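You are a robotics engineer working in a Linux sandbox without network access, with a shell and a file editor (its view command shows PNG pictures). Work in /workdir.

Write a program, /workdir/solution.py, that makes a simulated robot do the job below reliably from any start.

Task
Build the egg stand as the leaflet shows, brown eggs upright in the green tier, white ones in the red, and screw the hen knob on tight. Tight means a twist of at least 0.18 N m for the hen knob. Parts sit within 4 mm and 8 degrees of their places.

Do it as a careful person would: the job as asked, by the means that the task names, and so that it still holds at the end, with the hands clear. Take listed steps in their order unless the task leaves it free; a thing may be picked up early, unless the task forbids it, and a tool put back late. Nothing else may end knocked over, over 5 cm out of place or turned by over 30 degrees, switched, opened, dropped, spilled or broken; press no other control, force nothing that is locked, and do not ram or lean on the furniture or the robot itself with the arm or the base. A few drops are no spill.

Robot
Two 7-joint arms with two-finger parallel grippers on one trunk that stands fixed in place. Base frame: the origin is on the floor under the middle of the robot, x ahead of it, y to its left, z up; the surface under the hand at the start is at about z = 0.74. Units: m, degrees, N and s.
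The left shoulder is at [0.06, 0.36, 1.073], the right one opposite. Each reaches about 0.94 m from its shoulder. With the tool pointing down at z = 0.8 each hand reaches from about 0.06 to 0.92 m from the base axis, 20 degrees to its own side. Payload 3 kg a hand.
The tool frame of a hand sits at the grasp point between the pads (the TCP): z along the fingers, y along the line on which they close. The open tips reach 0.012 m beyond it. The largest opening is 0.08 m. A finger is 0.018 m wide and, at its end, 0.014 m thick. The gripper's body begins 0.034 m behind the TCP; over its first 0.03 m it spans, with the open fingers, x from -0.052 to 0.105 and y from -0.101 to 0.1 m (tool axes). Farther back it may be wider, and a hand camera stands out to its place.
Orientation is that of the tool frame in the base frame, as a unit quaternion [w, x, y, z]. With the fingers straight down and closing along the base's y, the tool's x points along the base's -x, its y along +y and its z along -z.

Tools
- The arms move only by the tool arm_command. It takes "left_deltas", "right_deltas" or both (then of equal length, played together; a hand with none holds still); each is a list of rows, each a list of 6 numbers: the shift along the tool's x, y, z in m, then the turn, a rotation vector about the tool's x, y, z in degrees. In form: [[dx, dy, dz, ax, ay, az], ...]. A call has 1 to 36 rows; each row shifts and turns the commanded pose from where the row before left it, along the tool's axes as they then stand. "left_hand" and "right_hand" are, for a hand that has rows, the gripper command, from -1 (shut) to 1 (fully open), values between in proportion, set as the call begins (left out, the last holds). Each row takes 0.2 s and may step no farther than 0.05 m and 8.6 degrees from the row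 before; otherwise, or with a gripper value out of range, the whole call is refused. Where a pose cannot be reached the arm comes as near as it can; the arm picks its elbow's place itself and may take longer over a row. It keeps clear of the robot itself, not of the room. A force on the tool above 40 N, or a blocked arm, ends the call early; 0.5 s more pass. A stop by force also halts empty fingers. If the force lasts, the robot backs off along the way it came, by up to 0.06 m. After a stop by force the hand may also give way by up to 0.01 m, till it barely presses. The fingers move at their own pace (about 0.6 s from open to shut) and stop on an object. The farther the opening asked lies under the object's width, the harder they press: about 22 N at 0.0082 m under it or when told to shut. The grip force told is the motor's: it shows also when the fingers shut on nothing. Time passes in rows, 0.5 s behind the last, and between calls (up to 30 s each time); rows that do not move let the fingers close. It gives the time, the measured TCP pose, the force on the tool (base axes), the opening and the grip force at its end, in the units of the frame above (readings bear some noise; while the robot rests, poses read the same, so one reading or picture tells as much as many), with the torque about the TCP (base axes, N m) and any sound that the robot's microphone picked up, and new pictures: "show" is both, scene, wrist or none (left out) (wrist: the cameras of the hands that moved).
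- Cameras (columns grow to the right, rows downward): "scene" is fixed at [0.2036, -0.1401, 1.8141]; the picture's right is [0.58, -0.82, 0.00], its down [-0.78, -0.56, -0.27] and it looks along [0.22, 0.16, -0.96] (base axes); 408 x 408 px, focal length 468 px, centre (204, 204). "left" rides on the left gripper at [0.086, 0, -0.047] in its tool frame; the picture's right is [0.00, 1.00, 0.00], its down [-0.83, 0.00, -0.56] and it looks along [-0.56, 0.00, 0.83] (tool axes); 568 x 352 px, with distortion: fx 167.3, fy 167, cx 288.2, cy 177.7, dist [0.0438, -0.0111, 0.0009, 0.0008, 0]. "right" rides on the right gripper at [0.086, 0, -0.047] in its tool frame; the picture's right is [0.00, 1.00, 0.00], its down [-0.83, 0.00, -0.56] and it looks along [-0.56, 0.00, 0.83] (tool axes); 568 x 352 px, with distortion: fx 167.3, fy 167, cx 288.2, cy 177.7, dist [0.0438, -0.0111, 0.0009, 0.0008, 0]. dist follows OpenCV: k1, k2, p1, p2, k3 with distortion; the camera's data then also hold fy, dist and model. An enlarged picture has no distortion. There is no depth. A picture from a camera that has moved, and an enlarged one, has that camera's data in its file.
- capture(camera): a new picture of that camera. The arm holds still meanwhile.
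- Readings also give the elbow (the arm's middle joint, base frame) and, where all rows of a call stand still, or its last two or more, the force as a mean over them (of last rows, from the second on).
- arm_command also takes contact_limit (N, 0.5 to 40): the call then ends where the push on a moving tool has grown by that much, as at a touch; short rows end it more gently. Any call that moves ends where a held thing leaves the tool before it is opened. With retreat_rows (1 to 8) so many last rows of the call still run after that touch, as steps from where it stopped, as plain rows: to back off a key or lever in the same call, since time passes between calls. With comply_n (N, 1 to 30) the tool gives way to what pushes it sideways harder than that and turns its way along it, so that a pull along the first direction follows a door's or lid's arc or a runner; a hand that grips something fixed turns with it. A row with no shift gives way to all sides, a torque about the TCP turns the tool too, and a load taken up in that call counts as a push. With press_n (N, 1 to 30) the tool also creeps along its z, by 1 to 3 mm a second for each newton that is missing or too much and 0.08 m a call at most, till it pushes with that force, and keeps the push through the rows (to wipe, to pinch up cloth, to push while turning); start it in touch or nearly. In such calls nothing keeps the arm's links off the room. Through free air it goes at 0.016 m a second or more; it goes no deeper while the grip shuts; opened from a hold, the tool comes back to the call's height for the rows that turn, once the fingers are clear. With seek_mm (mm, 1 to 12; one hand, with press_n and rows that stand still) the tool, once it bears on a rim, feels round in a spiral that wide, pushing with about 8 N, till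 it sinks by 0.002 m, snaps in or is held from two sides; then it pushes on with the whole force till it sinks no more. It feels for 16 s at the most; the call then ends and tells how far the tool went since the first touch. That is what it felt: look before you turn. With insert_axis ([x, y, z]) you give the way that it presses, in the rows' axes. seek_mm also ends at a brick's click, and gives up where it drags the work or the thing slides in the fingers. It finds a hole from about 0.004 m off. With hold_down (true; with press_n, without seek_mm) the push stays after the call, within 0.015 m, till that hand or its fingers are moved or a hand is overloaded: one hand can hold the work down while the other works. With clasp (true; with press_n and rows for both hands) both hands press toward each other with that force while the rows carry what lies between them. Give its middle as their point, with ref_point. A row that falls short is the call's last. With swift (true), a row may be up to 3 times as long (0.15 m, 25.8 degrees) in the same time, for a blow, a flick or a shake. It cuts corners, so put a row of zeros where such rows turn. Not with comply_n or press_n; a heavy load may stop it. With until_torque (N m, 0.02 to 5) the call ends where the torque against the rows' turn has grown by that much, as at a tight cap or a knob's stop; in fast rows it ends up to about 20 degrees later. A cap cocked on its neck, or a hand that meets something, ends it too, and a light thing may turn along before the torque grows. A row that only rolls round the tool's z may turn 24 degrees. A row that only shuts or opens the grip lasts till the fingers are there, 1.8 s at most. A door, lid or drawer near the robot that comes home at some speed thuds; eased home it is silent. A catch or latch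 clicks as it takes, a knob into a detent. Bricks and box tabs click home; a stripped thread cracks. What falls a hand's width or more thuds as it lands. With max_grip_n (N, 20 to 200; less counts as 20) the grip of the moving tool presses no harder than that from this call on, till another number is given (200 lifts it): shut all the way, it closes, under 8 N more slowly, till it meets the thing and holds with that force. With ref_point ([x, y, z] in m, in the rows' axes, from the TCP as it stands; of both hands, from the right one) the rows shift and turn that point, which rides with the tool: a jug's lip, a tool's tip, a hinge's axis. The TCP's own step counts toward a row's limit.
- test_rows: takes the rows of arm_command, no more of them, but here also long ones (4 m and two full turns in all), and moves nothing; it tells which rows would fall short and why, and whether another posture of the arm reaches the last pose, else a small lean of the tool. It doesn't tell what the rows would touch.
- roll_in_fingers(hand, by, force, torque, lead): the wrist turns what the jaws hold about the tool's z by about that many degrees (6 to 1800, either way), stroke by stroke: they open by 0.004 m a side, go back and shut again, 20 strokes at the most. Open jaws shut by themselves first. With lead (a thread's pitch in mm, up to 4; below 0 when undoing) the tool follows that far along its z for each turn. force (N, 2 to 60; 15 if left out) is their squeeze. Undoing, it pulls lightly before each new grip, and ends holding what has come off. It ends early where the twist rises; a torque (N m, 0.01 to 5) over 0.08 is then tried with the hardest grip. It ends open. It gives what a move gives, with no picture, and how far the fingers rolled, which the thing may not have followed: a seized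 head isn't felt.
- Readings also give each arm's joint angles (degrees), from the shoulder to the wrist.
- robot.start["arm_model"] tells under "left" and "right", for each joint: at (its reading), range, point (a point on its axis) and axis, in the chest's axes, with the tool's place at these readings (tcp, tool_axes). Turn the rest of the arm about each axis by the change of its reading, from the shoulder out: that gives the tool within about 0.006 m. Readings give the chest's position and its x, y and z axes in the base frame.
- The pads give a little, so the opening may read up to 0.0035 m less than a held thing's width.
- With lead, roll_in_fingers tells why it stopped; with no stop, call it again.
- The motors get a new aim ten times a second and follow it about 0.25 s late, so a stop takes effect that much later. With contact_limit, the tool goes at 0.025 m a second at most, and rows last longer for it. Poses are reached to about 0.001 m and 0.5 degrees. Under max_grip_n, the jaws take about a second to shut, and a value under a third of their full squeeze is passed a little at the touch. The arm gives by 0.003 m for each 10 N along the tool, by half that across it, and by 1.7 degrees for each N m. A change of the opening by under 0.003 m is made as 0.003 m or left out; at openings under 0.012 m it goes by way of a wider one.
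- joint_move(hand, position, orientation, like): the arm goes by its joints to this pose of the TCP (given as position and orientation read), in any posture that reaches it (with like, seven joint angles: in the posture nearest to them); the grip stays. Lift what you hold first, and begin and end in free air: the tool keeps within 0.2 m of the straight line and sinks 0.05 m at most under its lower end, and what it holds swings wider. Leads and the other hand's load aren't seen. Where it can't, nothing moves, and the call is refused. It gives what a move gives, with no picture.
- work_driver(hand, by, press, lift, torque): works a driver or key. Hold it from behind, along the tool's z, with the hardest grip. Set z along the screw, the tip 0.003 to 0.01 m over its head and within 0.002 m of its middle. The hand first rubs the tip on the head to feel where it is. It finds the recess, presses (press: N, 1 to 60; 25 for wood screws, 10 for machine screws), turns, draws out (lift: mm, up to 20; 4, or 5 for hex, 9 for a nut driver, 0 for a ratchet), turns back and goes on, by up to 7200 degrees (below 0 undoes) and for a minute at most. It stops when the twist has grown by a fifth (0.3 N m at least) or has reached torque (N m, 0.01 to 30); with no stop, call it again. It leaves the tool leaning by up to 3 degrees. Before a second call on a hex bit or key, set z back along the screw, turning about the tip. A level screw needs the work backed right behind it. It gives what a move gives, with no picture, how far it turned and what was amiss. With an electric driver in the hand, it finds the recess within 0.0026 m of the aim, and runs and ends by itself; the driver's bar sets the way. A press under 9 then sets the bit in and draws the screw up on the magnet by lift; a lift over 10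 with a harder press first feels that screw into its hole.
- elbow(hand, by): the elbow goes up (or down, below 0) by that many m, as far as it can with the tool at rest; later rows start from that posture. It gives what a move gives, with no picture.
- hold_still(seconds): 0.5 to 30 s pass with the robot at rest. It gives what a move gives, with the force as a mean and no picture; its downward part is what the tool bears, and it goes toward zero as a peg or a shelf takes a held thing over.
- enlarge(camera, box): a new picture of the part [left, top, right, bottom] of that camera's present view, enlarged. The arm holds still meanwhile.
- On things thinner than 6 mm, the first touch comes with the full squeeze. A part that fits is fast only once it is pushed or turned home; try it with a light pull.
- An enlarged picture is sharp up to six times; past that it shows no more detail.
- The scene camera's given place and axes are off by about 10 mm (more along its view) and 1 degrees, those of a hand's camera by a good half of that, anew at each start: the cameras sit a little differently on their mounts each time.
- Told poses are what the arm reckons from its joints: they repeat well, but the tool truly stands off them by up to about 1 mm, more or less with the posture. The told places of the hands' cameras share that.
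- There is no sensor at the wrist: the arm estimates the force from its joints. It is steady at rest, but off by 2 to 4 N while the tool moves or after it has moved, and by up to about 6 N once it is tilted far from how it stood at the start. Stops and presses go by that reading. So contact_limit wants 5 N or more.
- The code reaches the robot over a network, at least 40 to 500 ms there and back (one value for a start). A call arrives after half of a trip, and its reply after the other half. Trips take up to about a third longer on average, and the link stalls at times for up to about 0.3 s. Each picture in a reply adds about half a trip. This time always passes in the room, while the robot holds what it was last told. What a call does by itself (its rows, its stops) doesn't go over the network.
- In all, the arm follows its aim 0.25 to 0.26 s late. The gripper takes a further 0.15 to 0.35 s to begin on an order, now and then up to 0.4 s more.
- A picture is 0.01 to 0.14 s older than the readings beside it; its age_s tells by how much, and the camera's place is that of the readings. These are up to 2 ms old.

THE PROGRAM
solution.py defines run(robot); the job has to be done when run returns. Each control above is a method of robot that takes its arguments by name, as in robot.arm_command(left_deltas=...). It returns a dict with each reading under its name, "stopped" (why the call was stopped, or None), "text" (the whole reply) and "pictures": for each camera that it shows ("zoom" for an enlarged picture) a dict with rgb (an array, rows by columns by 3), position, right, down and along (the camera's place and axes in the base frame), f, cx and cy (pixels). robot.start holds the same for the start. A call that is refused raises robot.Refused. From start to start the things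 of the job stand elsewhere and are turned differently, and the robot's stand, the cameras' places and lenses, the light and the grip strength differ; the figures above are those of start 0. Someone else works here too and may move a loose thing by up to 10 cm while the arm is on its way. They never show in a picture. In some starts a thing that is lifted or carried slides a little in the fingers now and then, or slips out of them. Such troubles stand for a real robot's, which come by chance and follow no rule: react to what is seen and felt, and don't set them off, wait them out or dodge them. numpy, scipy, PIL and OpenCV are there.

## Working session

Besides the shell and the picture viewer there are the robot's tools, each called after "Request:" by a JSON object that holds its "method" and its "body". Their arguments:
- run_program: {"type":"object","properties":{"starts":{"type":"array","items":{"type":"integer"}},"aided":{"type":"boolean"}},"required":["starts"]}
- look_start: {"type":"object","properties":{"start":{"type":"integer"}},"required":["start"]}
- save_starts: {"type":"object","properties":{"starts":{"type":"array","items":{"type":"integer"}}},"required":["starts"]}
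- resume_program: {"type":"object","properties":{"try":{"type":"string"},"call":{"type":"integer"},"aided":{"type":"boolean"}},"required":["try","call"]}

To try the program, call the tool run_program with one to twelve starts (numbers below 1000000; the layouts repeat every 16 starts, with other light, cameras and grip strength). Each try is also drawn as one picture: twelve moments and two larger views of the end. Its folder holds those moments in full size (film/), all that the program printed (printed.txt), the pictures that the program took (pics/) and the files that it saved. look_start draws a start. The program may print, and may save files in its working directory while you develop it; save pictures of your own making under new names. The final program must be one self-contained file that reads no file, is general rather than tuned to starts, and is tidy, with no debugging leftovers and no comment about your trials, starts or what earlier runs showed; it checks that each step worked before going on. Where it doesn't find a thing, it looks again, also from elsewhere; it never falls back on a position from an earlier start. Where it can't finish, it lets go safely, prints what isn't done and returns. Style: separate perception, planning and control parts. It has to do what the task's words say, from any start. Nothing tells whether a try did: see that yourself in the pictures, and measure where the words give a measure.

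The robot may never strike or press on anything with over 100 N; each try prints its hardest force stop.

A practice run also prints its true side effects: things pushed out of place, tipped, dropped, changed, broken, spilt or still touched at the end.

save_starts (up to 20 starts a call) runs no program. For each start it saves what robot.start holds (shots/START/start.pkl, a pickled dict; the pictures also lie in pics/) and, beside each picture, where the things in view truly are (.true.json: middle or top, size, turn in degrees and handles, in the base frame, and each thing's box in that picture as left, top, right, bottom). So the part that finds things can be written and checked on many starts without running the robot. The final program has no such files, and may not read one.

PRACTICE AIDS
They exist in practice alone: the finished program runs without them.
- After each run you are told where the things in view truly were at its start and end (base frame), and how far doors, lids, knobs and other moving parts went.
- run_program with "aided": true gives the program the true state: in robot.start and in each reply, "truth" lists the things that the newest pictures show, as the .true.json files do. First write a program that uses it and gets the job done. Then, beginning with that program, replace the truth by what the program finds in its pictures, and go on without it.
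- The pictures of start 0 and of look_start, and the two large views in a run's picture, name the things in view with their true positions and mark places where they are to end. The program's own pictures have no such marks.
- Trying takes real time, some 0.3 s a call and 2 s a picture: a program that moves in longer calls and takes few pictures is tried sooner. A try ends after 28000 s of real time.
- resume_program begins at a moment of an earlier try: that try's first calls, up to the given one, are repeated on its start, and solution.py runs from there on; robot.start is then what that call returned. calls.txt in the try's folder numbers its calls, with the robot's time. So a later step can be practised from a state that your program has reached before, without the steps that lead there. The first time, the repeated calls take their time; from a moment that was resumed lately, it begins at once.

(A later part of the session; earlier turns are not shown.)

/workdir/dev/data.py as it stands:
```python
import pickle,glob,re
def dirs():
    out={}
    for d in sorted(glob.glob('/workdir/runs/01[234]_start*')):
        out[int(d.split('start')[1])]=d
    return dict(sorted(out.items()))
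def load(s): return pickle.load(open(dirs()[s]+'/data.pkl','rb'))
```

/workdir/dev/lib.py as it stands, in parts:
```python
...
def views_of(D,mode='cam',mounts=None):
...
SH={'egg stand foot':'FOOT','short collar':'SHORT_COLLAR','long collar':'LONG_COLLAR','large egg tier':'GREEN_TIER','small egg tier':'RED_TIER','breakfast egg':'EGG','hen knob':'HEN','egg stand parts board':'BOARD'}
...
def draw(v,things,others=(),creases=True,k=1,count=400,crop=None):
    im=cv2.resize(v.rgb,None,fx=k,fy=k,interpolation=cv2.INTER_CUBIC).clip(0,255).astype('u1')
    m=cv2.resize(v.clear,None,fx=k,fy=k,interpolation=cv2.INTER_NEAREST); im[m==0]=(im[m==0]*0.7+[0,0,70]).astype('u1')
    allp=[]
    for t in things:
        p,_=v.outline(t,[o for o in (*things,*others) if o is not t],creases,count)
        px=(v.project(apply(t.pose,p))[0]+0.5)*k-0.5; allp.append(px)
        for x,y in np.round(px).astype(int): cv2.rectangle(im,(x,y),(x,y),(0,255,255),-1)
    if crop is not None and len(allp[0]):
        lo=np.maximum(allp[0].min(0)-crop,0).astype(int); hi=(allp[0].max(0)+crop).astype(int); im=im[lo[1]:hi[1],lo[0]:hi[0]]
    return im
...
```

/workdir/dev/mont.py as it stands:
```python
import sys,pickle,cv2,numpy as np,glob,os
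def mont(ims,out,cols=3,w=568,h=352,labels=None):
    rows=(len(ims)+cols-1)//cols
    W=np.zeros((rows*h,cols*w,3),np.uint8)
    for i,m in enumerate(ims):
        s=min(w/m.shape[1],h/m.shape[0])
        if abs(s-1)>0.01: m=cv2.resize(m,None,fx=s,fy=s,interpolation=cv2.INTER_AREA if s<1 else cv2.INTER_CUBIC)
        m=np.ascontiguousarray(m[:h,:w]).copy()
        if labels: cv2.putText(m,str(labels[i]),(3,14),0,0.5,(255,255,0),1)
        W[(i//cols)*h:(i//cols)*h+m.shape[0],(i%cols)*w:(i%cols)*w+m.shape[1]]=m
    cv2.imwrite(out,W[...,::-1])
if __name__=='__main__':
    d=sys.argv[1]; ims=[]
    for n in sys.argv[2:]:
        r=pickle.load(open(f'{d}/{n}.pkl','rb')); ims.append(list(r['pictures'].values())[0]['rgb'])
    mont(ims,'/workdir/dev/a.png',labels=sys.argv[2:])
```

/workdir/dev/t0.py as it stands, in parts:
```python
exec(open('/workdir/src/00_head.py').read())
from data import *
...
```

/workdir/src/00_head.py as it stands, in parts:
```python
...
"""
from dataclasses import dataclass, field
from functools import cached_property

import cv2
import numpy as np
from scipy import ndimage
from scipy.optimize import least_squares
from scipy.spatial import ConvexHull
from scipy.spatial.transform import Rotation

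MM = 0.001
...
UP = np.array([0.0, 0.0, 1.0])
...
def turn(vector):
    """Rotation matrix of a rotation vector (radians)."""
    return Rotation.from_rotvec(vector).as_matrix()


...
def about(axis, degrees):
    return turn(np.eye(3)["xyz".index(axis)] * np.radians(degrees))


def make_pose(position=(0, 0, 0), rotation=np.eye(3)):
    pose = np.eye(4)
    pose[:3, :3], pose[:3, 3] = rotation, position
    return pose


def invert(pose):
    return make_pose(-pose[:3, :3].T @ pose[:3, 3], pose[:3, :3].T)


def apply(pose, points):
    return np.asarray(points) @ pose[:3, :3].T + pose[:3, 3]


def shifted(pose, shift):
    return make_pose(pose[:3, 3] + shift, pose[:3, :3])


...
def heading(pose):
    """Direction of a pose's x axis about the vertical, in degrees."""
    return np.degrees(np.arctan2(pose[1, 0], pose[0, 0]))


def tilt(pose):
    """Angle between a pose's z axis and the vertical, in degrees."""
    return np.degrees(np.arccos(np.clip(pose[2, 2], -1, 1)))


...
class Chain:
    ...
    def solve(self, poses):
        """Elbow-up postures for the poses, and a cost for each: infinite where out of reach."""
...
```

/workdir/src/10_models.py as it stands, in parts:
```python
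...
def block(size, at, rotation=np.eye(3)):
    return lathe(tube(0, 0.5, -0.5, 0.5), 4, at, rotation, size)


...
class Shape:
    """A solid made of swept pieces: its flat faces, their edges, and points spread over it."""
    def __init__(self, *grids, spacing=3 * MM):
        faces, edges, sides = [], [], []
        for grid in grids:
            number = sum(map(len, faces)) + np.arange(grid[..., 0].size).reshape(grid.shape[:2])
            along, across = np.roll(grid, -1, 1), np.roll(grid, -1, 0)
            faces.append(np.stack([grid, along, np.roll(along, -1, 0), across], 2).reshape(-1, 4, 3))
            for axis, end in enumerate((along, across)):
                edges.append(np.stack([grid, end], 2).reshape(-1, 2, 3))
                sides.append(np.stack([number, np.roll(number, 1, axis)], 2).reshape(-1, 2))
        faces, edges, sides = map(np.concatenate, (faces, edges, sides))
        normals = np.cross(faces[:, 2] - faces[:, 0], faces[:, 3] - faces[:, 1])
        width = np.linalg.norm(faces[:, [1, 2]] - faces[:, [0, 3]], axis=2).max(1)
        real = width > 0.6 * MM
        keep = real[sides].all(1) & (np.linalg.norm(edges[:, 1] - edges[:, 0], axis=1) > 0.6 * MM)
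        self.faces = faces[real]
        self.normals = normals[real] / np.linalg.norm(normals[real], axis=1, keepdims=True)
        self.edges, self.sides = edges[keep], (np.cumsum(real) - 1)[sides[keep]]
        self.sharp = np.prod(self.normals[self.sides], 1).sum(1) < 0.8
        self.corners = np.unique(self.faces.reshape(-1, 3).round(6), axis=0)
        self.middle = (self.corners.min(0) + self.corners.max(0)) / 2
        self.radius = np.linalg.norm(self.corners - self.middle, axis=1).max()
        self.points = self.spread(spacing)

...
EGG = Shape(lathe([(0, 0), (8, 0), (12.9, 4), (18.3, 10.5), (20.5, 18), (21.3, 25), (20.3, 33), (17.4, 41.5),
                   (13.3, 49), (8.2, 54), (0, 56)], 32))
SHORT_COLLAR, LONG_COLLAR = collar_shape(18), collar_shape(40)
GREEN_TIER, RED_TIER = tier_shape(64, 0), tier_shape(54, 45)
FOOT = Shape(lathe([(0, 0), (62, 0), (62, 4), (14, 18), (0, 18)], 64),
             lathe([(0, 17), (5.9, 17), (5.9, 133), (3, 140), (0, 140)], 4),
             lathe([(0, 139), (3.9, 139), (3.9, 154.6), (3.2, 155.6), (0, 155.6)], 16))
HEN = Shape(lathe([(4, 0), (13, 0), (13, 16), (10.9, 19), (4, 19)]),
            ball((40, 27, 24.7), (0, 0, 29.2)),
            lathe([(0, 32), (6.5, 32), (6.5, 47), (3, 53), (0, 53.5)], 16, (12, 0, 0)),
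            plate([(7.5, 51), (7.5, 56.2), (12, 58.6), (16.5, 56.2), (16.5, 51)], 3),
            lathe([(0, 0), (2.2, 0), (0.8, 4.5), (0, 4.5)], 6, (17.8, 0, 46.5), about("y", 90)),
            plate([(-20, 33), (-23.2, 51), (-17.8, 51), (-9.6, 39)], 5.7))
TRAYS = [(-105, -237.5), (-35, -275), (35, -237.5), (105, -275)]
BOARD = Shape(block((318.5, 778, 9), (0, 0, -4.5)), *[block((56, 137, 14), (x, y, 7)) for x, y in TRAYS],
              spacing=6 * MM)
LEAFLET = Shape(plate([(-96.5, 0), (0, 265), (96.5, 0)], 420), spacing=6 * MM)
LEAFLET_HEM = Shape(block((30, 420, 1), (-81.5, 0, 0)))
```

```bash
cd /workdir; python3 - <<'E'
s=open('src/10_models.py').read()
s=s.replace('''TRAYS = [(-105''','''BOARD_SIZE, TRAY_SIZE, HOLE_RADIUS, HOLE_OFFSET = (318.5, 778, 9), (56, 137, 14), 17.5, 37.5
TRAYS = [(-105''')
s=s.replace('''BOARD = Shape(block((318.5, 778, 9), (0, 0, -4.5)), *[block((56, 137, 14), (x, y, 7)) for x, y in TRAYS],
              spacing=6 * MM)''','''BOARD = Shape(block(BOARD_SIZE, (0, 0, -4.5)), *[block(TRAY_SIZE, (x, y, 7)) for x, y in TRAYS], spacing=4 * MM)''')
s+='''
CORE = {EGG: 21 * MM, HEN: 14 * MM, SHORT_COLLAR: 11 * MM, LONG_COLLAR: 14 * MM, GREEN_TIER: 14 * MM, RED_TIER: 14 * MM}
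POST_TOP, STUD_TOP, THREAD_PITCH = 133 * MM, 156 * MM, 1.25 * MM


@dataclass(eq=False)
class Seat:
    """A part's place on the stand, in the foot's frame, and the part that was seen to sit there."""
    name: str
    shape: Shape
    colour: str
    pose: np.ndarray
    thing: object = None


def leaflet_steps():
    """The seats in the leaflet's order. Opposite rings follow each other, so the tier stays level."""
    def on_post(name, shape, colour, height):
        return [Seat(name, shape, colour, make_pose(UP * height * MM))]

    def in_rings(colour, reach, first_arm, height):
        return [Seat(f"{colour} egg", EGG, colour, make_pose(about("z", first_arm + arm) @ (reach, 0, height) * MM))
                for arm in (0, 180, 90, 270)]

    return [on_post("lower short collar", SHORT_COLLAR, "brown", 18), on_post("green tier", GREEN_TIER, "green", 36),
            in_rings("brown", 64, 0, 32.3), on_post("long collar", LONG_COLLAR, "brown", 60),
            on_post("red tier", RED_TIER, "red", 100), in_rings("white", 54, 45, 96.3),
            on_post("upper short collar", SHORT_COLLAR, "brown", 124), on_post("hen knob", HEN, "white", 142)]
'''
open('src/10_models.py','w').write(s)
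E
cat > src/20_perception.py <<'E'


# ======================================================================================
# Perception: pictures, and fitting models to them
# ======================================================================================

# Bands of warmth (red over green; 0 on the board, 1 on the table) and the softness of their ends.
COLOURS = {"green": (-99, -2, 1.5), "dark": (-2.5, 0.8, 0.8), "white": (-2, -0.4, 0.4), "cream": (-0.5, 0.5, 0.5),
           "bare": (-0.4, 2.2, 0.4), "brown": (1.45, 4.2, 0.5), "red": (3.8, 99, 1.5)}

# How far a thing may be expected to shift along (m) and turn about (radians) the three axes.
FREE = np.array([0.02, 0.02, 0.02, 0.5, 0.5, 0.5])
LEVEL = np.array([0.02, 0.02, 0.02, 1e-4, 1e-4, 0.5])
SLIDING = np.array([0.02, 0.02, 3e-4, 1e-4, 1e-4, 0.1])
ON_POST = np.array([1e-3, 1e-3, 3e-3, 0.04, 0.04, 0.08])
MOUNT_FREEDOM = np.array([0.01, 0.01, 0.01, 0.02, 0.02, 0.02])


@dataclass(eq=False)
class Thing:
    shape: Shape
    pose: np.ndarray
    colour: str = ""
    score: float = 0.0

    @property
    def middle(self):
        return apply(self.pose, self.shape.middle)

    @property
    def points(self):
        return apply(self.pose, self.shape.points)

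    def moved(self, pose):
        return Thing(self.shape, pose, self.colour, self.score)


@dataclass(eq=False)
class Camera:
    """Where a hand's camera truly sits in the tool frame, and how warm board and table look to it."""
    mount: np.ndarray
    doubt: float = 8 * MM
    board_warmth: float = 0.0
    table_warmth: float = 0.0


class Sight:
    """The geometry of a pinhole camera."""

    def __init__(self, pose, f=500.0, centre=(0.0, 0.0)):
        self.pose, self.f, self.centre = pose, f, np.array(centre)

    @property
    def eye(self):
        return self.pose[:3, 3]

    def project(self, points):
        local = (points - self.eye) @ self.pose[:3, :3]
        return self.centre + self.f * local[..., :2] / np.maximum(local[..., 2:], 5 * MM)

    def scale(self, point):
        """Pixels to the millimetre at a point."""
        return self.f * MM / np.linalg.norm(point - self.eye)

    def across(self, points, ways):
        """The direction in the picture that crosses an outline at each of its points."""
        along = self.project(points + ways * 0.1 * MM) - self.project(points)
        return along[:, ::-1] * (1, -1) / (np.linalg.norm(along, axis=1, keepdims=True) + 1e-9)

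    def hidden(self, points, things):
        """Which of the points lie behind one of the things."""
        hidden = np.zeros(len(points), bool)
        pixels, length = self.project(points), np.linalg.norm(points - self.eye, axis=1)
        for thing in things:
            shape, reach = thing.shape, thing.middle - self.eye
            passing = reach @ reach - ((points - self.eye) @ reach / length) ** 2 < shape.radius ** 2
            near = np.flatnonzero(passing & ~hidden)
            if not len(near):
                continue
            height = shape.normals @ apply(invert(thing.pose), self.eye) - shape.levels
            front = np.flatnonzero(height > 0)
            corners = self.project(apply(thing.pose, shape.faces[front]))
            low, high, x, y = corners.min(1), corners.max(1), pixels[near, :1], pixels[near, 1:]
            i, j = np.nonzero((x > low[:, 0]) & (x < high[:, 0]) & (y > low[:, 1]) & (y < high[:, 1]))
            i, face = near[i], front[j]
            a = corners[j] - pixels[i, None]
            b = np.roll(a, -1, 1)
            inside = (a[..., 0] * b[..., 1] - a[..., 1] * b[..., 0] <= 1e-6).all(1)
            approach = ((self.eye - points[i]) @ thing.pose[:3, :3] * shape.normals[face]).sum(1)
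            hidden[i[inside & (height[face] < approach * (1 - MM / length[i]))]] = True
        return hidden


class View(Sight):
    """One picture without distortion, with the tool pose and opening at which it was taken."""

    def __init__(self, picture, camera, tool, opening):
        super().__init__(None, picture["f"], (picture["cx"] - 0.5, picture["cy"] - 0.5))
        self.camera, self.tool, self.opening = camera, tool, opening
        rgb = picture["rgb"].astype(np.float32)
        if "dist" in picture:
            told, plain = (np.array([[self.f, 0, self.centre[0]], [0, fy, self.centre[1]], [0, 0, 1]])
                           for fy in (picture["fy"], self.f))
            maps = cv2.initUndistortRectifyMap(told, np.array(picture["dist"], float), None, plain,
                                               rgb.shape[1::-1], cv2.CV_32FC1)
            rgb = cv2.remap(rgb, *maps, cv2.INTER_CUBIC, borderMode=cv2.BORDER_REPLICATE)
        self.rgb = cv2.GaussianBlur(np.clip(rgb, 0, 255), (0, 0), 0.7)
        self.warmth = np.log((self.rgb[..., 0] + 4) / (self.rgb[..., 1] + 4))
        self.dark_level = 0.5 * np.percentile(self.rgb[::4, ::4, 1], 70)
        self.place()

    def place(self):
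        """Takes the camera's present mount, and masks the fingers and the picture's rim."""
        self.pose = self.tool @ self.camera.mount
        self.clear = np.zeros(self.rgb.shape[:2], np.uint8)
        self.clear[3:-3, 3:-3] = 1
        for corners in hand_in_view(self.opening, self.camera.doubt):
            pixels = np.clip(self.project(apply(self.tool, corners)), -9000, 9000)
            cv2.fillConvexPoly(self.clear, cv2.convexHull(pixels.astype(np.int32)), 0)

    def shows(self, pixels):
        column, row = np.moveaxis(np.round(pixels).astype(int), -1, 0)
        return self.clear[np.clip(row, 0, self.clear.shape[0] - 1), np.clip(column, 0, self.clear.shape[1] - 1)] > 0

    def sees(self, point):
        return bool(self.shows(self.project(point)))

    def sample(self, image, pixels):
        """Values at pixel positions that are arranged in rows and columns."""
        return cv2.remap(image, pixels.astype(np.float32), None, cv2.INTER_LINEAR, borderMode=cv2.BORDER_REPLICATE)

    def tones(self, points):
        """Warmth and brightness at the points, and where these can be trusted."""
        pixels = self.project(points)
        rgb = self.sample(self.rgb, pixels)
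        return self.sample(self.warmth, pixels), rgb[..., 1], self.shows(pixels) & (rgb[..., 0] < 251)

    def colour(self, name, points):
        """How surely the points show the named colour, and where that can be told."""
        def above(value, limit, softness):
            return np.clip(0.5 + (value - limit) / softness, 0, 1)

        warmth, light, seen = self.tones(points)
        warmth = (warmth - self.camera.board_warmth) / (self.camera.table_warmth - self.camera.board_warmth)
        low, high, softness = COLOURS[name]
        dark = above(self.dark_level, light, 20)
        shade = {"dark": dark, "white": 1 - dark}.get(name, 1)
        return above(warmth, low, softness) * above(high, warmth, softness) * shade, seen

    @cached_property
    def grain(self):
        """Strength and direction (as a doubled angle) of the edges near each pixel."""
        rgb = cv2.GaussianBlur(self.rgb, (0, 0), self.f / 600)
        level = cv2.blur(rgb, (9, 9)) + 25
        dx, dy = (cv2.Sobel(rgb, cv2.CV_32F, *axis, scale=0.25) / level for axis in ((1, 0), (0, 1)))
        dx, dy = (2.3 * change - 1.3 * change.mean(2, keepdims=True) for change in (dx, dy))
        xx, yy, xy = (dx * dx).mean(2), (dy * dy).mean(2), (dx * dy).mean(2)
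        grain = np.dstack([xx - yy, 2 * xy]) / (xx + yy + 0.07 ** 2)[..., None]
        return cv2.GaussianBlur(grain, (0, 0), self.f / 250)

    def outline(self, thing, others=(), creases=False, count=120):
        """Points, in the thing's frame, on the edges that this picture should show, with their directions."""
        shape = thing.shape
        first, second = (shape.normals @ apply(invert(thing.pose), self.eye) > shape.levels)[shape.sides].T
        edges = shape.edges[(first != second) | (creases & shape.sharp & first)]
        pixels = self.project(apply(thing.pose, edges))
        length = np.linalg.norm(pixels[:, 1] - pixels[:, 0], axis=1)
        total = np.cumsum(length)
        marks = np.arange(1, length.sum(), max(3, length.sum() / count))
        edge = np.searchsorted(total, marks)
        ways = edges[edge, 1] - edges[edge, 0]
        points = edges[edge, 1] - ways * ((total[edge] - marks) / length[edge])[:, None]
        seen = self.shows(self.project(apply(thing.pose, points)))
        seen[seen] = ~self.hidden(apply(thing.pose, points[seen]), others if shape is EGG else [thing, *others])
        return points[seen], ways[seen] / np.linalg.norm(ways[seen], axis=1, keepdims=True)

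    def match(self, points, ways, reach):
        """Seeks an edge within `reach` pixels of each outline point.

        Returns its offset in pixels, how clear it is, and how a shift of the point changes the offset.
        """
        pixels, across = self.project(points), self.across(points, ways)
        steps = np.arange(-reach - 2, reach + 3)
        lines = pixels[:, None] + steps[:, None] * across[:, None]
        side = across[:, None, ::-1] * (1, -1)
        colours = sum(self.sample(self.rgb, lines + k * side) for k in (-1, 0, 1)) / 3
        change = (colours[:, 2:] - colours[:, :-2]) / (colours.mean(1, keepdims=True) + 25)
        light = change.mean(2, keepdims=True)
        strength = np.sqrt(light[..., 0] ** 2 + 3 * ((change - light) ** 2).sum(2))
        before, middle, after, steps = strength[:, :-2], strength[:, 1:-1], strength[:, 2:], steps[2:-2]
        clarity = (middle > before) * (middle >= after) * self.shows(lines[:, 2:-2]) * middle / (middle + 0.08)
        best = np.arange(len(points)), np.argmax(clarity * np.exp(-(steps / reach) ** 2), 1)
        bend = np.maximum(2 * middle[best] - before[best] - after[best], 1e-6)
        offset = steps[best[1]] + np.clip(0.5 * (after[best] - before[best]) / bend, -0.5, 0.5)
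        slope = np.column_stack([self.f * across, -(across * (pixels - self.centre)).sum(1)]) @ self.pose[:3, :3].T
        return offset, clarity[best], slope / ((points - self.eye) @ self.pose[:3, 2:3])


def hand_in_view(opening, margin):
    """Corner points, in the tool frame, of the convex parts of the hand that its camera sees."""
    def prism(*sections):
        return np.array([(sx * (x * MM + margin), y, z * MM) for x, ys, z in sections for sx in (-1, 1) for y in ys])

    def span(side, inner, outer):
        return side * (opening / 2 + inner * MM - margin), side * (opening / 2 + outer * MM + margin)

    parts = [prism((14, (-0.11, 0.11), -33), (22, (-0.11, 0.11), -52))]
    for side in (-1, 1):
        parts.append(prism((9, span(side, 0, 14.5), 12 + margin / MM), (9, span(side, 0, 16), -7)))
        parts.append(prism((9, span(side, 1, 16), -7), (11.5, span(side, 6, 27), -34)))
    return parts


def nudged(pose, step, pivot):
    """A pose after a small shift and a small turn about a pivot."""
    rotation = turn(step[3:])
    return make_pose(pivot + step[:3] + rotation @ (pose[:3, 3] - pivot), rotation @ pose[:3, :3])


def fit(things, views, others=(), reaches=(5, 3, 2, 1), freedom=None, cameras=(), count=120, axes=np.eye(3)):
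    """Moves the things, and the given cameras, till the outlines lie on edges in the pictures.

    `reaches` are the distances, in mm, over which edges are sought in each round.
    `freedom` tells for each thing how far it may move along and about `axes`.
    """
    freedom = np.concatenate([*(freedom or [FREE] * len(things)), *[MOUNT_FREEDOM] * len(cameras)])
    moved = np.zeros(len(freedom))
    for reach in reaches:
        outlines = []
        for view, (number, thing) in product(views, enumerate(things)):
            scale, rest = view.scale(thing.middle), [other for other in (*things, *others) if other is not thing]
            points, ways = view.outline(thing, rest, reach <= 2 and scale > 1.2, count)
            if len(points) > 5:
                outlines.append((view, number, points, ways, int(max(2, round(reach * scale)))))
        for _ in range(2 if outlines else 0):
            blocks = []
            for view, number, points, ways, pixels in outlines:
                thing = things[number]
                points = apply(thing.pose, points)
                offset, clarity, slope = view.match(points, ways @ thing.pose[:3, :3].T, pixels)
                rows = np.zeros((len(points), len(freedom) // 6, 2, 3))
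                rows[:, number] = np.stack([slope, np.cross(points - thing.middle, slope)], 1) @ axes
                if view.camera in cameras:
                    rows[:, len(things) + cameras.index(view.camera)] = -np.stack(
                        [slope, np.cross(points - view.eye, slope)], 1) @ view.tool[:3, :3]
                blocks.append((rows.reshape(len(points), -1), offset, clarity, np.full(len(points), 0.3 + 0.2 * pixels)))
            rows, offset, clarity, spread = map(np.concatenate, zip(*blocks))
            step = np.zeros(len(freedom))
            for _ in range(4):
                weight = clarity / (1 + ((offset - rows @ step) / spread) ** 2) ** 2 / spread ** 2 / 8
                step = np.linalg.solve((rows.T * weight) @ rows + np.diag(freedom ** -2.0),
                                       rows.T @ (weight * offset) - moved / freedom ** 2)
            moved += step
            for thing, part in zip(things, step.reshape(-1, 2, 3)):
                thing.pose = nudged(thing.pose, (part @ axes.T).ravel(), thing.middle)
            for camera, part in zip(cameras, step.reshape(-1, 6)[len(things):]):
                camera.mount = nudged(camera.mount, part, camera.mount[:3, 3])
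            for view in views if cameras else ():
                view.place()


def share_of_colour(colour, points, views):
    """Share of the pictures in which the points, arranged in rows and columns, show a colour."""
    total, count = np.zeros(points.shape[:2], np.float32), np.full(points.shape[:2], 0.3, np.float32)
    for view in views:
        value, seen = view.colour(colour, points)
        total += seen * value
        count += seen
    return total / count


def agreement(thing, views, others=()):
    """How well the pictures bear out a thing's outline and colour, from 0 to about 1."""
    others = [other for other in others if other is not thing]
    edges, count, tinted, spots = 0.0, 10, 0.7, 1
    inner = (0.3 * thing.middle + 0.7 * thing.points)[::len(thing.shape.points) // 40]
    for view in views:
        scale = view.scale(thing.middle)
        points, ways = view.outline(thing, others, scale > 1.2 and thing.shape is not HEN)
        if len(points) > 5:
            offset, clarity, _ = view.match(apply(thing.pose, points), ways @ thing.pose[:3, :3].T, int(2 + scale))
            edges += np.sum(np.minimum(clarity / 0.4, 1) * np.exp(-(offset / (0.7 + 0.5 * scale)) ** 2))
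            count += len(points)
            if thing.colour in ("white", "brown"):
                value, seen = view.colour(thing.colour, inner[None])
                seen &= ~view.hidden(inner, others)
                tinted, spots = tinted + value[seen].sum(), spots + seen.sum()
    return edges / count * min(1, 0.4 + tinted / spots)
E
cat > src/25_finding.py <<'E'


# ======================================================================================
# Perception: finding the things and keeping track of them
# ======================================================================================

TABLE = 0.74
SURE = 0.55


def leaning(tilts, yaws, rolls=(0,)):
    return [about("z", yaw) @ about("y", lean) @ about("z", roll) for lean, yaw, roll in product(tilts, yaws, rolls)]


COLLAR_RESTS = [np.eye(3), *leaning([35, 60], range(0, 360, 45)), *leaning([90], range(0, 180, 20))]
RESTS = {SHORT_COLLAR: COLLAR_RESTS, LONG_COLLAR: COLLAR_RESTS,
         EGG: [np.eye(3), *leaning([45], range(0, 360, 60)), *leaning([90], range(0, 360, 40))],
         HEN: [*leaning([0], range(0, 360, 30)), *leaning([90], range(0, 360, 20), (90, 270)),
               *leaning([90], range(0, 360, 30), (0, 45, 135, 180, 225, 315))]}
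SHAPES_OF_COLOUR = {"white": (EGG, HEN), "brown": (EGG, SHORT_COLLAR, LONG_COLLAR)}
TIERS = {GREEN_TIER: "green", RED_TIER: "red"}


class Floorplan:
    """A grid over a part of the table."""
    STEP = 4 * MM

    def __init__(self, low=(0.16, -0.56), high=(1.14, 0.86)):
        self.x, self.y = np.meshgrid(*(np.arange(a, b, self.STEP) for a, b in zip(low, high)), indexing="ij")

    @classmethod
    def round(cls, point, radius):
        return cls(point[:2] - radius, point[:2] + radius)

    def at(self, z):
        return np.dstack([self.x, self.y, np.full(self.x.shape, z)])

    def locate(self, shape, evidence, z, yaws, allowed=True):
        """The level pose in which the shape's footprint stands out most from the evidence round it."""
        best, size = (-np.inf, None), 2 * int(shape.radius / self.STEP) + 15
        for yaw in yaws:
            footprint = np.zeros((size, size), np.uint8)
            cells = np.round((shape.points @ about("z", yaw).T)[:, :2] / self.STEP).astype(int) + size // 2
            footprint[cells[:, 0], cells[:, 1]] = 1
            footprint = cv2.morphologyEx(footprint, cv2.MORPH_CLOSE, np.ones((3, 3)))
            border = cv2.dilate(footprint, np.ones((11, 11))) - footprint
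            contrast = allowed * cv2.filter2D(evidence, -1, footprint / footprint.sum() - border / border.sum(),
                                              borderType=cv2.BORDER_CONSTANT)
            cell = np.unravel_index(np.argmax(contrast), contrast.shape)
            if contrast[cell] > best[0]:
                best = contrast[cell], make_pose((self.x[cell], self.y[cell], z), about("z", yaw))
        return best[1]

    def peaks(self, evidence, z, least):
        evidence = cv2.GaussianBlur(evidence, (0, 0), 6 * MM / self.STEP, borderType=cv2.BORDER_CONSTANT)
        cells = (evidence >= ndimage.maximum_filter(evidence, 7)) & (evidence > least)
        return list(zip(evidence[cells], self.at(z)[cells]))


def edge_support(thing, shifts, views):
    """For each shift of the thing, how many edges of the right direction lie near its outline."""
    total, count = np.zeros(len(shifts)), 10
    for view in views:
        points, ways = view.outline(thing, count=50)
        if len(points) > 5:
            points = apply(thing.pose, points)
            x, y = view.across(points, ways @ thing.pose[:3, :3].T).T
            slide = view.project(thing.middle + shifts) - view.project(thing.middle)
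            grain = view.sample(view.grain, view.project(points) + slide[:, None])
            total += grain.reshape(len(shifts), -1) @ np.column_stack([x * x - y * y, 2 * x * y]).ravel()
            count += len(points)
    return total / count


def best_fit(guesses, views, others, reaches=(4, 3, 2, 1), freedom=FREE, axes=np.eye(3)):
    """Fits each guess at a thing and returns the one that the pictures bear out best."""
    for thing in guesses:
        fit([thing], views, others, reaches, [freedom], axes=axes)
        thing.score = agreement(thing, views, others)
    return max(guesses, key=lambda thing: thing.score)


def upside_down(thing):
    flip = make_pose(thing.shape.middle, about("y", 180)) @ make_pose(-thing.shape.middle)
    return thing.moved(thing.pose @ flip)


def clashes(thing, other):
    """Whether two parts claim the same room."""
    return np.linalg.norm(thing.middle - other.middle) < 0.85 * (CORE[thing.shape] + CORE[other.shape])


class Scene:
    """What is known of the table: board, leaflet, foot, the parts on the stand and the loose ones."""

    def __init__(self, views):
        self.steps = leaflet_steps()
        self.seats = [seat for step in self.steps for seat in step]
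        self.loose, self.cameras = [], list(dict.fromkeys(view.camera for view in views))
        plan, top = Floorplan(), TABLE + BOARD_SIZE[2] * MM
        self.board = self.find_board(plan, top, views)
        near = (np.abs(self.on_board(plan.at(top)))[..., :2] < (0.24, 0.47)).all(2)
        self.foot = Thing(FOOT, plan.locate(FOOT, share_of_colour("dark", plan.at(top), views), top, [0], near))
        fit([self.board, self.foot], views, (), (25, 18, 12, 8, 5), [LEVEL] * 2, self.cameras, 200)
        for view in views:
            view.camera.doubt = 1.5 * MM
            view.place()
        self.loose = [self.locate_tier(shape, plan, views) for shape in TIERS]
        self.calibrate(views, (6, 4, 3, 2))
        self.leaflet = self.find_leaflet(plan, views)
        self.clutter = self.find_clutter(plan, views)

    # ---- the board and what stands round it

    def find_board(self, plan, top, views):
        def warmth(camera, points, percentile=50):
            tones = [view.tones(points) for view in views if view.camera is camera]
            return np.percentile(np.concatenate([value[seen] for value, _, seen in tones]), percentile)

        for camera in self.cameras:
            camera.table_warmth = warmth(camera, plan.at(TABLE), 80)
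            camera.board_warmth = camera.table_warmth - 0.12
        cream, white = (share_of_colour(colour, plan.at(top), views) for colour in ("cream", "white"))
        pose = plan.locate(BOARD, cream, top, range(-24, 25, 3))
        near = np.linalg.norm(plan.at(top) - pose[:3, 3], axis=2) < 0.08
        pose = plan.locate(BOARD, cream + white, top, heading(pose) + np.arange(-3, 4), near)
        beside = np.concatenate([Floorplan((-0.14, y), (0.2, y + 0.06)).at(TABLE - top) for y in (-0.47, 0.41)], 1)
        for camera in self.cameras:
            camera.board_warmth = warmth(camera, apply(pose, Floorplan((-0.14, -0.15), (0.14, 0.37)).at(0)))
            camera.table_warmth = max(warmth(camera, apply(pose, beside)), camera.board_warmth + 0.08)
        return Thing(BOARD, pose)

    def find_leaflet(self, plan, views):
        behind = (np.abs(self.on_board(plan.at(TABLE)) - (0.35, 0, 0))[..., :2] < (0.11, 0.3)).all(2)
        white = share_of_colour("white", plan.at(TABLE), views)
        leaflet = Thing(LEAFLET, plan.locate(LEAFLET_HEM, white, TABLE, range(-24, 25, 3), behind))
        fit([leaflet], views, [self.foot], (20, 12, 8, 5), [SLIDING], count=200)
        return leaflet

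    def find_clutter(self, plan, views):
        """Points a hand's width over whatever covers the table beside the board."""
        ground, local = plan.at(TABLE), self.on_board(plan.at(TABLE))
        seen = sum(view.tones(ground)[2] for view in views) >= 2
        covered = seen & (share_of_colour("bare", ground, views) < 0.15)
        covered = ndimage.binary_opening(covered, np.ones((15, 15)))
        covered &= (np.abs(local[..., 1]) > 0.42) & (local[..., 0] > -0.12)
        rim = covered & ~ndimage.binary_erosion(covered)
        return np.concatenate([plan.at(TABLE + rise)[rim] for rise in np.arange(0.01, 0.08, 0.01)]
                              + [plan.at(TABLE + 0.08)[::2, ::2][covered[::2, ::2]]])

    def calibrate(self, views, reaches):
        """Fits the cameras' mounts together with the large things."""
        things = [self.board, self.foot, *(thing for thing in self.loose if thing.shape in TIERS)]
        fit(things, views, [thing for thing in self.loose if thing not in things], reaches,
            [LEVEL] * len(things), self.cameras, 200)

    def on_board(self, points):
        return apply(invert(self.board.pose), points)

    @cached_property
    def relief(self):
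        """Height over the board's top on a millimetre grid, and the grid's corner."""
        x, y = np.abs(np.meshgrid(np.arange(-170, 171), np.arange(-400, 401), indexing="ij"))
        height = np.where((x < BOARD_SIZE[0] / 2) & (y < BOARD_SIZE[1] / 2), 0, -BOARD_SIZE[2])
        for tray_x, tray_y in TRAYS:
            x, y = np.abs(np.meshgrid(np.arange(-170, 171) - tray_x, np.arange(-400, 401) - tray_y, indexing="ij"))
            solid = (x < TRAY_SIZE[0] / 2) & (y < TRAY_SIZE[1] / 2) & (np.hypot(x, y - HOLE_OFFSET) > HOLE_RADIUS)
            height[solid] = TRAY_SIZE[2]
        return height * MM, np.array([170, 400])

    def ground(self, points):
        """Height of the table, the board or a tray under the points."""
        height, middle = self.relief
        cells = np.clip(np.round(self.on_board(points)[..., :2] / MM).astype(int) + middle, 0, 2 * middle)
        return self.board.pose[2, 3] + height[cells[..., 0], cells[..., 1]]

    # ---- what is where

    @property
    def stack(self):
        return [seat.thing for seat in self.seats if seat.thing]

    def things(self, without=None):
        return [thing for thing in (self.board, self.leaflet, self.foot, *self.stack, *self.loose) if thing is not without]

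    def around(self, point, without=None):
        return [thing for thing in self.things(without) if np.linalg.norm(thing.middle - point) < 0.15 + thing.shape.radius]

    def seated(self, seat):
        """A part as it would sit in its seat."""
        return Thing(seat.shape, self.foot.pose @ seat.pose, seat.colour)

    def like(self, model):
        return [thing for thing in self.loose if (thing.shape, thing.colour) == (model.shape, model.colour)]

    def lacking(self, model):
        """How many parts of this kind are neither on the stand nor known to lie loose."""
        empty = [seat for seat in self.seats if (seat.shape, seat.colour) == (model.shape, model.colour) and not seat.thing]
        return len(empty) - len(self.like(model))

    def from_post(self, point):
        return np.linalg.norm((point - self.foot.pose[:3, 3])[..., :2], axis=-1)

    # ---- the loose parts

    def locate_tier(self, shape, plan, views):
        top = self.board.pose[2, 3]
        evidence = share_of_colour(TIERS[shape], plan.at(top + 4 * MM), views)
        return Thing(shape, plan.locate(shape, evidence, top, range(0, 90, 6)), TIERS[shape])

    def guesses(self, shape, colour, spot, views, resting=True):
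        """The three likeliest poses of a part near a spot; if resting, it bears on the ground."""
        side = np.arange(-15, 16, 3) * MM
        across = np.array(list(product(side, side, [0])))
        found = []
        for rotation in RESTS[shape]:
            thing = Thing(shape, make_pose(spot - rotation @ shape.middle, rotation), colour)
            if resting:
                points = apply(thing.pose, shape.corners[::3]) + across[:, None]
                rest = (self.ground(points) - points[..., 2]).max(1)
                shifts = np.concatenate([across + np.outer(rest + rise * MM, UP) for rise in (-3, 0, 4)])
            else:
                shifts = np.concatenate([across + UP * rise for rise in side])
            support = edge_support(thing, shifts, views)
            thing.pose, thing.score = shifted(thing.pose, shifts[np.argmax(support)]), support.max()
            found.append(thing)
        return sorted(found, key=lambda thing: -thing.score)[:3]

    def identify(self, spot, colour, views, resting=True):
        """The part of this colour, in the pose, that best explains the pictures at a spot."""
        views = sorted((view for view in views if view.sees(spot)), key=lambda view: -view.scale(spot))[:5]
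        best = None
        for shape in SHAPES_OF_COLOUR[colour]:
            thing = best_fit(self.guesses(shape, colour, spot, views, resting), views, self.around(spot))
            if best is None or thing.score > best.score:
                best = thing
            if best.shape is EGG and best.score > 0.7:
                break
        return best

    def refit(self, thing, views):
        """Fits a loose part anew, also as the things that it is easily taken for."""
        guesses = [thing.moved(thing.pose)]
        if thing.shape is EGG and tilt(thing.pose) > 30:
            guesses.append(upside_down(thing))
        best = best_fit(guesses, views, self.around(thing.middle, thing))
        thing.pose, thing.score = best.pose, best.score

    def spots(self, plan, views):
        """Places that show a part's colour in most pictures, the likeliest first."""
        spots = []
        for colour, rise in product(SHAPES_OF_COLOUR, (0.053, 0.035, 0.017)):
            points = plan.at(TABLE + rise)
            local, by_leaflet = self.on_board(points), apply(invert(self.leaflet.pose), points)
            room = points[..., 2] - self.ground(points) > (0.02 if colour == "white" and rise > 0.02 else 0.005)
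            room &= (by_leaflet[..., 0] < -0.098 + 0.36 * rise) | (np.abs(by_leaflet[..., 1]) > 0.215)
            room &= (local[..., 0] > -0.2) & (sum(view.sees_all(points) for view in views) >= 2)
            peaks = plan.peaks(room * share_of_colour(colour, points, views), TABLE + rise, 0.4)
            spots += [(value + 5 * rise, spot, colour) for value, spot in peaks]
        return [(spot, colour) for _, spot, colour in sorted(spots, key=lambda spot: -spot[0])]

    def update(self, views, plan):
        """Checks the loose parts that the pictures show, and looks for further ones."""
        seen = [thing for thing in self.loose if sum(
            view.sees(thing.middle) and not view.hidden(thing.middle[None], self.things(thing)[2:])[0]
            for view in views) >= 2]
        for thing in seen:
            self.refit(thing, views)
        doubtful = [thing for thing in seen if thing.score < 0.65]
        self.loose = [thing for thing in self.loose if thing not in doubtful]
        found = [thing for thing in doubtful if thing.score > SURE]
        for shape, colour in TIERS.items():
            if self.lacking(Thing(shape, None, colour)) > 0:
                tier = self.locate_tier(shape, plan, views)
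                found.append(best_fit([tier], views, self.around(tier.middle), (6, 4, 3, 2)))
        for spot, colour in self.spots(plan, views):
            sure = [thing for thing in (*self.stack, *self.loose, *found) if thing.score > 0.65 or thing not in found]
            if not any(np.linalg.norm((spot - thing.middle)[:2]) < CORE[thing.shape] + 4 * MM for thing in sure):
                found.append(self.identify(spot, colour, views))
        for thing in sorted(found, key=lambda thing: -thing.score):
            if thing.score > SURE and not any(clashes(thing, other) for other in (*self.stack, *self.loose)):
                self.admit(thing, seen)

    def admit(self, thing, seen):
        """Adds a part. If that makes one too many, it stands for one that is not in sight: it was moved."""
        if self.lacking(thing) <= 0:
            unseen = [other for other in self.like(thing) if other not in seen]
            if not unseen or thing.score < 0.65:
                return
            self.loose.remove(min(unseen, key=lambda other: np.linalg.norm(other.middle - thing.middle)))
        self.loose.append(thing)
        seen.append(thing)

    # ---- the stand

    def follow_foot(self, views, others=(), search=False):
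        """Fits the foot anew and carries the stack along. Returns whether the pictures bear it out."""
        others = [*self.around(self.foot.middle, self.foot), *others]
        foot = best_fit([self.foot.moved(self.foot.pose)], views, others, (5, 3, 2, 1), SLIDING)
        if search and (foot.score < 0.7 or not self.stack):
            pose = foot.pose
            if foot.score < SURE:
                plan, z = Floorplan.round(pose[:3, 3], 0.2), pose[2, 3]
                pose = plan.locate(FOOT, share_of_colour("dark", plan.at(z + 6 * MM), views), z, [heading(pose)])
                others = [thing for thing in others if thing not in self.stack]
            turned = [foot.moved(pose @ make_pose(rotation=about("z", yaw))) for yaw in range(-45, 45, 15)]
            foot = max(foot, best_fit(turned, views, others, (8, 5, 3, 2, 1), SLIDING), key=lambda thing: thing.score)
        if foot.score < 0.45:
            return False
        for thing in self.stack:
            thing.pose = foot.pose @ invert(self.foot.pose) @ thing.pose
        self.foot.pose, self.foot.score = foot.pose, foot.score
        return True

    def look_for_seated(self, seat, views):
        """The seat's part, if the pictures show it in the seat or above it."""
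        model = self.seated(seat)
        others = self.around(model.middle, seat.thing)
        if seat.shape is EGG:
            thing = best_fit([model], views, others, (6, 4, 3, 2, 1, 1))
            if thing.score < 0.65:
                guesses = self.guesses(EGG, seat.colour, self.seated(seat).middle + UP * 6 * MM, views, resting=False)
                thing = max(thing, best_fit(guesses, views, others), key=lambda thing: thing.score)
        else:
            shifts = np.outer(np.arange(0, STUD_TOP - seat.pose[2, 3], 2 * MM), UP)
            stuck = model.moved(shifted(model.pose, shifts[np.argmax(edge_support(model, shifts, views))]))
            thing = best_fit([model, stuck], views, others, freedom=ON_POST)
        return thing if thing.score > SURE else None
E
python3 - <<'E'
s=open('/workdir/src/00_head.py').read()
s=s.replace("from functools import cached_property\n","from functools import cached_property\nfrom itertools import product\n")
s=s.replace("from dataclasses import dataclass, field","from dataclasses import dataclass").replace("from scipy.optimize import least_squares\n","").replace("from scipy.spatial import ConvexHull\n","from scipy.spatial import cKDTree\n")
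open('/workdir/src/00_head.py','w').write(s)
s=open('/workdir/src/10_models.py').read()
s=s.replace("        self.edges, self.sides =","        self.levels = (self.normals * self.faces[:, 0]).sum(1)\n        self.edges, self.sides =")
open('/workdir/src/10_models.py','w').write(s)
s=open('/workdir/src/20_perception.py').read()
s=s.replace('''    def sees(self, point):
        return bool(self.shows(self.project(point)))''','''    def sees(self, points):
        return self.shows(self.project(points))''')
open('/workdir/src/20_perception.py','w').write(s)
s=open('/workdir/src/25_finding.py').read()
s=s.replace("view.sees_all(points)","view.sees(points)")
open('/workdir/src/25_finding.py','w').write(s)
s=open('/workdir/dev/lib.py').read()
s=s.replace("v.project(apply(t.pose,p))[0]","v.project(apply(t.pose,p))")
s+='''
def nm(sh): return [k for k,v in globals().items() if v is sh and k.isupper()][0]
def compare(things,truth,quiet=False):
    TT=[t for t in truth if t['name'] in SH and 'board' not in t['name']]; used=set(); out=[]
    for b in things:
        n=min(range(len(TT)),key=lambda i:np.linalg.norm(TT[i]['centre']-b.middle)); t=TT[n]; d=np.linalg.norm(t['centre']-b.middle)
        ok=d<0.012 and SH[t['name']]==nm(b.shape); tl=tilt(b.pose); tl=min(tl,180-tl) if 'collar' in t['name'] else tl
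        if ok: used.add(n)
        if not ok: out.append(f"FALSE {nm(b.shape)} {b.colour} {b.score:.2f} {b.middle.round(2)} near {t['name']} {d*1000:.0f}")
        elif not quiet or d>0.003 or abs(tl-t['tilt'])>8: out.append(f"{nm(b.shape)}:{b.colour[:1]} {b.score:.2f} d{d*1000:.1f} t{tl:.0f}/{t['tilt']}")
    return out+[f"MISS {t['name']} {t['centre']} t{t['tilt']}" for i,t in enumerate(TT) if i not in used]
'''
open('/workdir/dev/lib.py','w').write(s)
E
cd dev; cat > t10.py <<'E'
from lib import *
for s in map(int,sys.argv[1:]):
    D=load(s); cams,V=views_of(D,'tool'); W=V[:10]; t0=time.time()
    S=Scene(W); c=S.board.pose[:3,3]
    S.update(W,Floorplan(c[:2]-(.21,.48),c[:2]+(.28,.44)))
    print(s,'%.0fs'%(time.time()-t0),len(S.clutter),'min %.2f'%min(t.score for t in S.loose),compare([S.foot,*S.loose],D['truth'],True),flush=True)
E
(OMP_NUM_THREADS=1 python3 t10.py 0 17 18 19 20 21 22 23 > o1.txt 2>&1 &  OMP_NUM_THREADS=1 python3 t10.py 24 25 26 27 28 29 30 31 > o2.txt 2>&1; wait); cat o1.txt o2.txt
```

```text
0 45s 1997 min 0.56 ['EGG:b 0.59 d1.2 t9/0', 'EGG:w 0.58 d2.3 t11/0', 'MISS breakfast egg [0.365, -0.115, 0.781] t0']
17 49s 2246 min 0.60 []
18 44s 1830 min 0.56 []
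19 49s 1911 min 0.57 ['EGG:w 0.66 d1.6 t9/0']
20 45s 2115 min 0.61 ['MISS breakfast egg [0.365, -0.115, 0.781] t0', 'MISS breakfast egg [0.435, -0.078, 0.781] t0', 'MISS breakfast egg [0.65, -0.159, 0.768] t0', 'MISS short collar [0.329, 0.22, 0.758] t0']
21 61s 2022 min 0.56 ['LONG_COLLAR:b 0.65 d3.7 t0/0', 'EGG:w 0.61 d3.1 t5/0', 'FALSE EGG white 0.56 [0.81 0.22 0.78] near long collar 126', 'MISS short collar [0.449, 0.003, 0.758] t0', 'MISS breakfast egg [0.465, -0.165, 0.781] t0', 'MISS breakfast egg [0.535, -0.127, 0.781] t0', 'MISS short collar [0.421, 0.129, 0.758] t0']
22 42s 1885 min 0.60 ['SHORT_COLLAR:b 0.60 d5.8 t3/0']
23 48s 1886 min 0.55 ['SHORT_COLLAR:b 0.56 d3.8 t2/0', 'EGG:w 0.55 d5.9 t85/0', 'MISS long collar [0.762, 0.113, 0.763] t59']
24 53s 1831 min 0.57 ['MISS breakfast egg [0.485, 0.073, 0.781] t0', 'MISS breakfast egg [0.468, 0.182, 0.777] t0']
25 42s 2063 min 0.55 ['MISS short collar [0.34, 0.168, 0.758] t0']
26 44s 1786 min 0.58 []
27 56s 1899 min 0.57 ['SHORT_COLLAR:b 0.58 d3.0 t18/0', 'MISS long collar [0.802, 0.383, 0.754] t90']
28 52s 1823 min 0.56 ['EGG:w 0.56 d2.0 t8/0']
29 67s 1882 min 0.56 ['SHORT_COLLAR:b 0.56 d3.6 t16/0']
30 41s 2029 min 0.60 ['EGG:w 0.60 d2.7 t9/0']
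31 41s 1830 min 0.57 []
```

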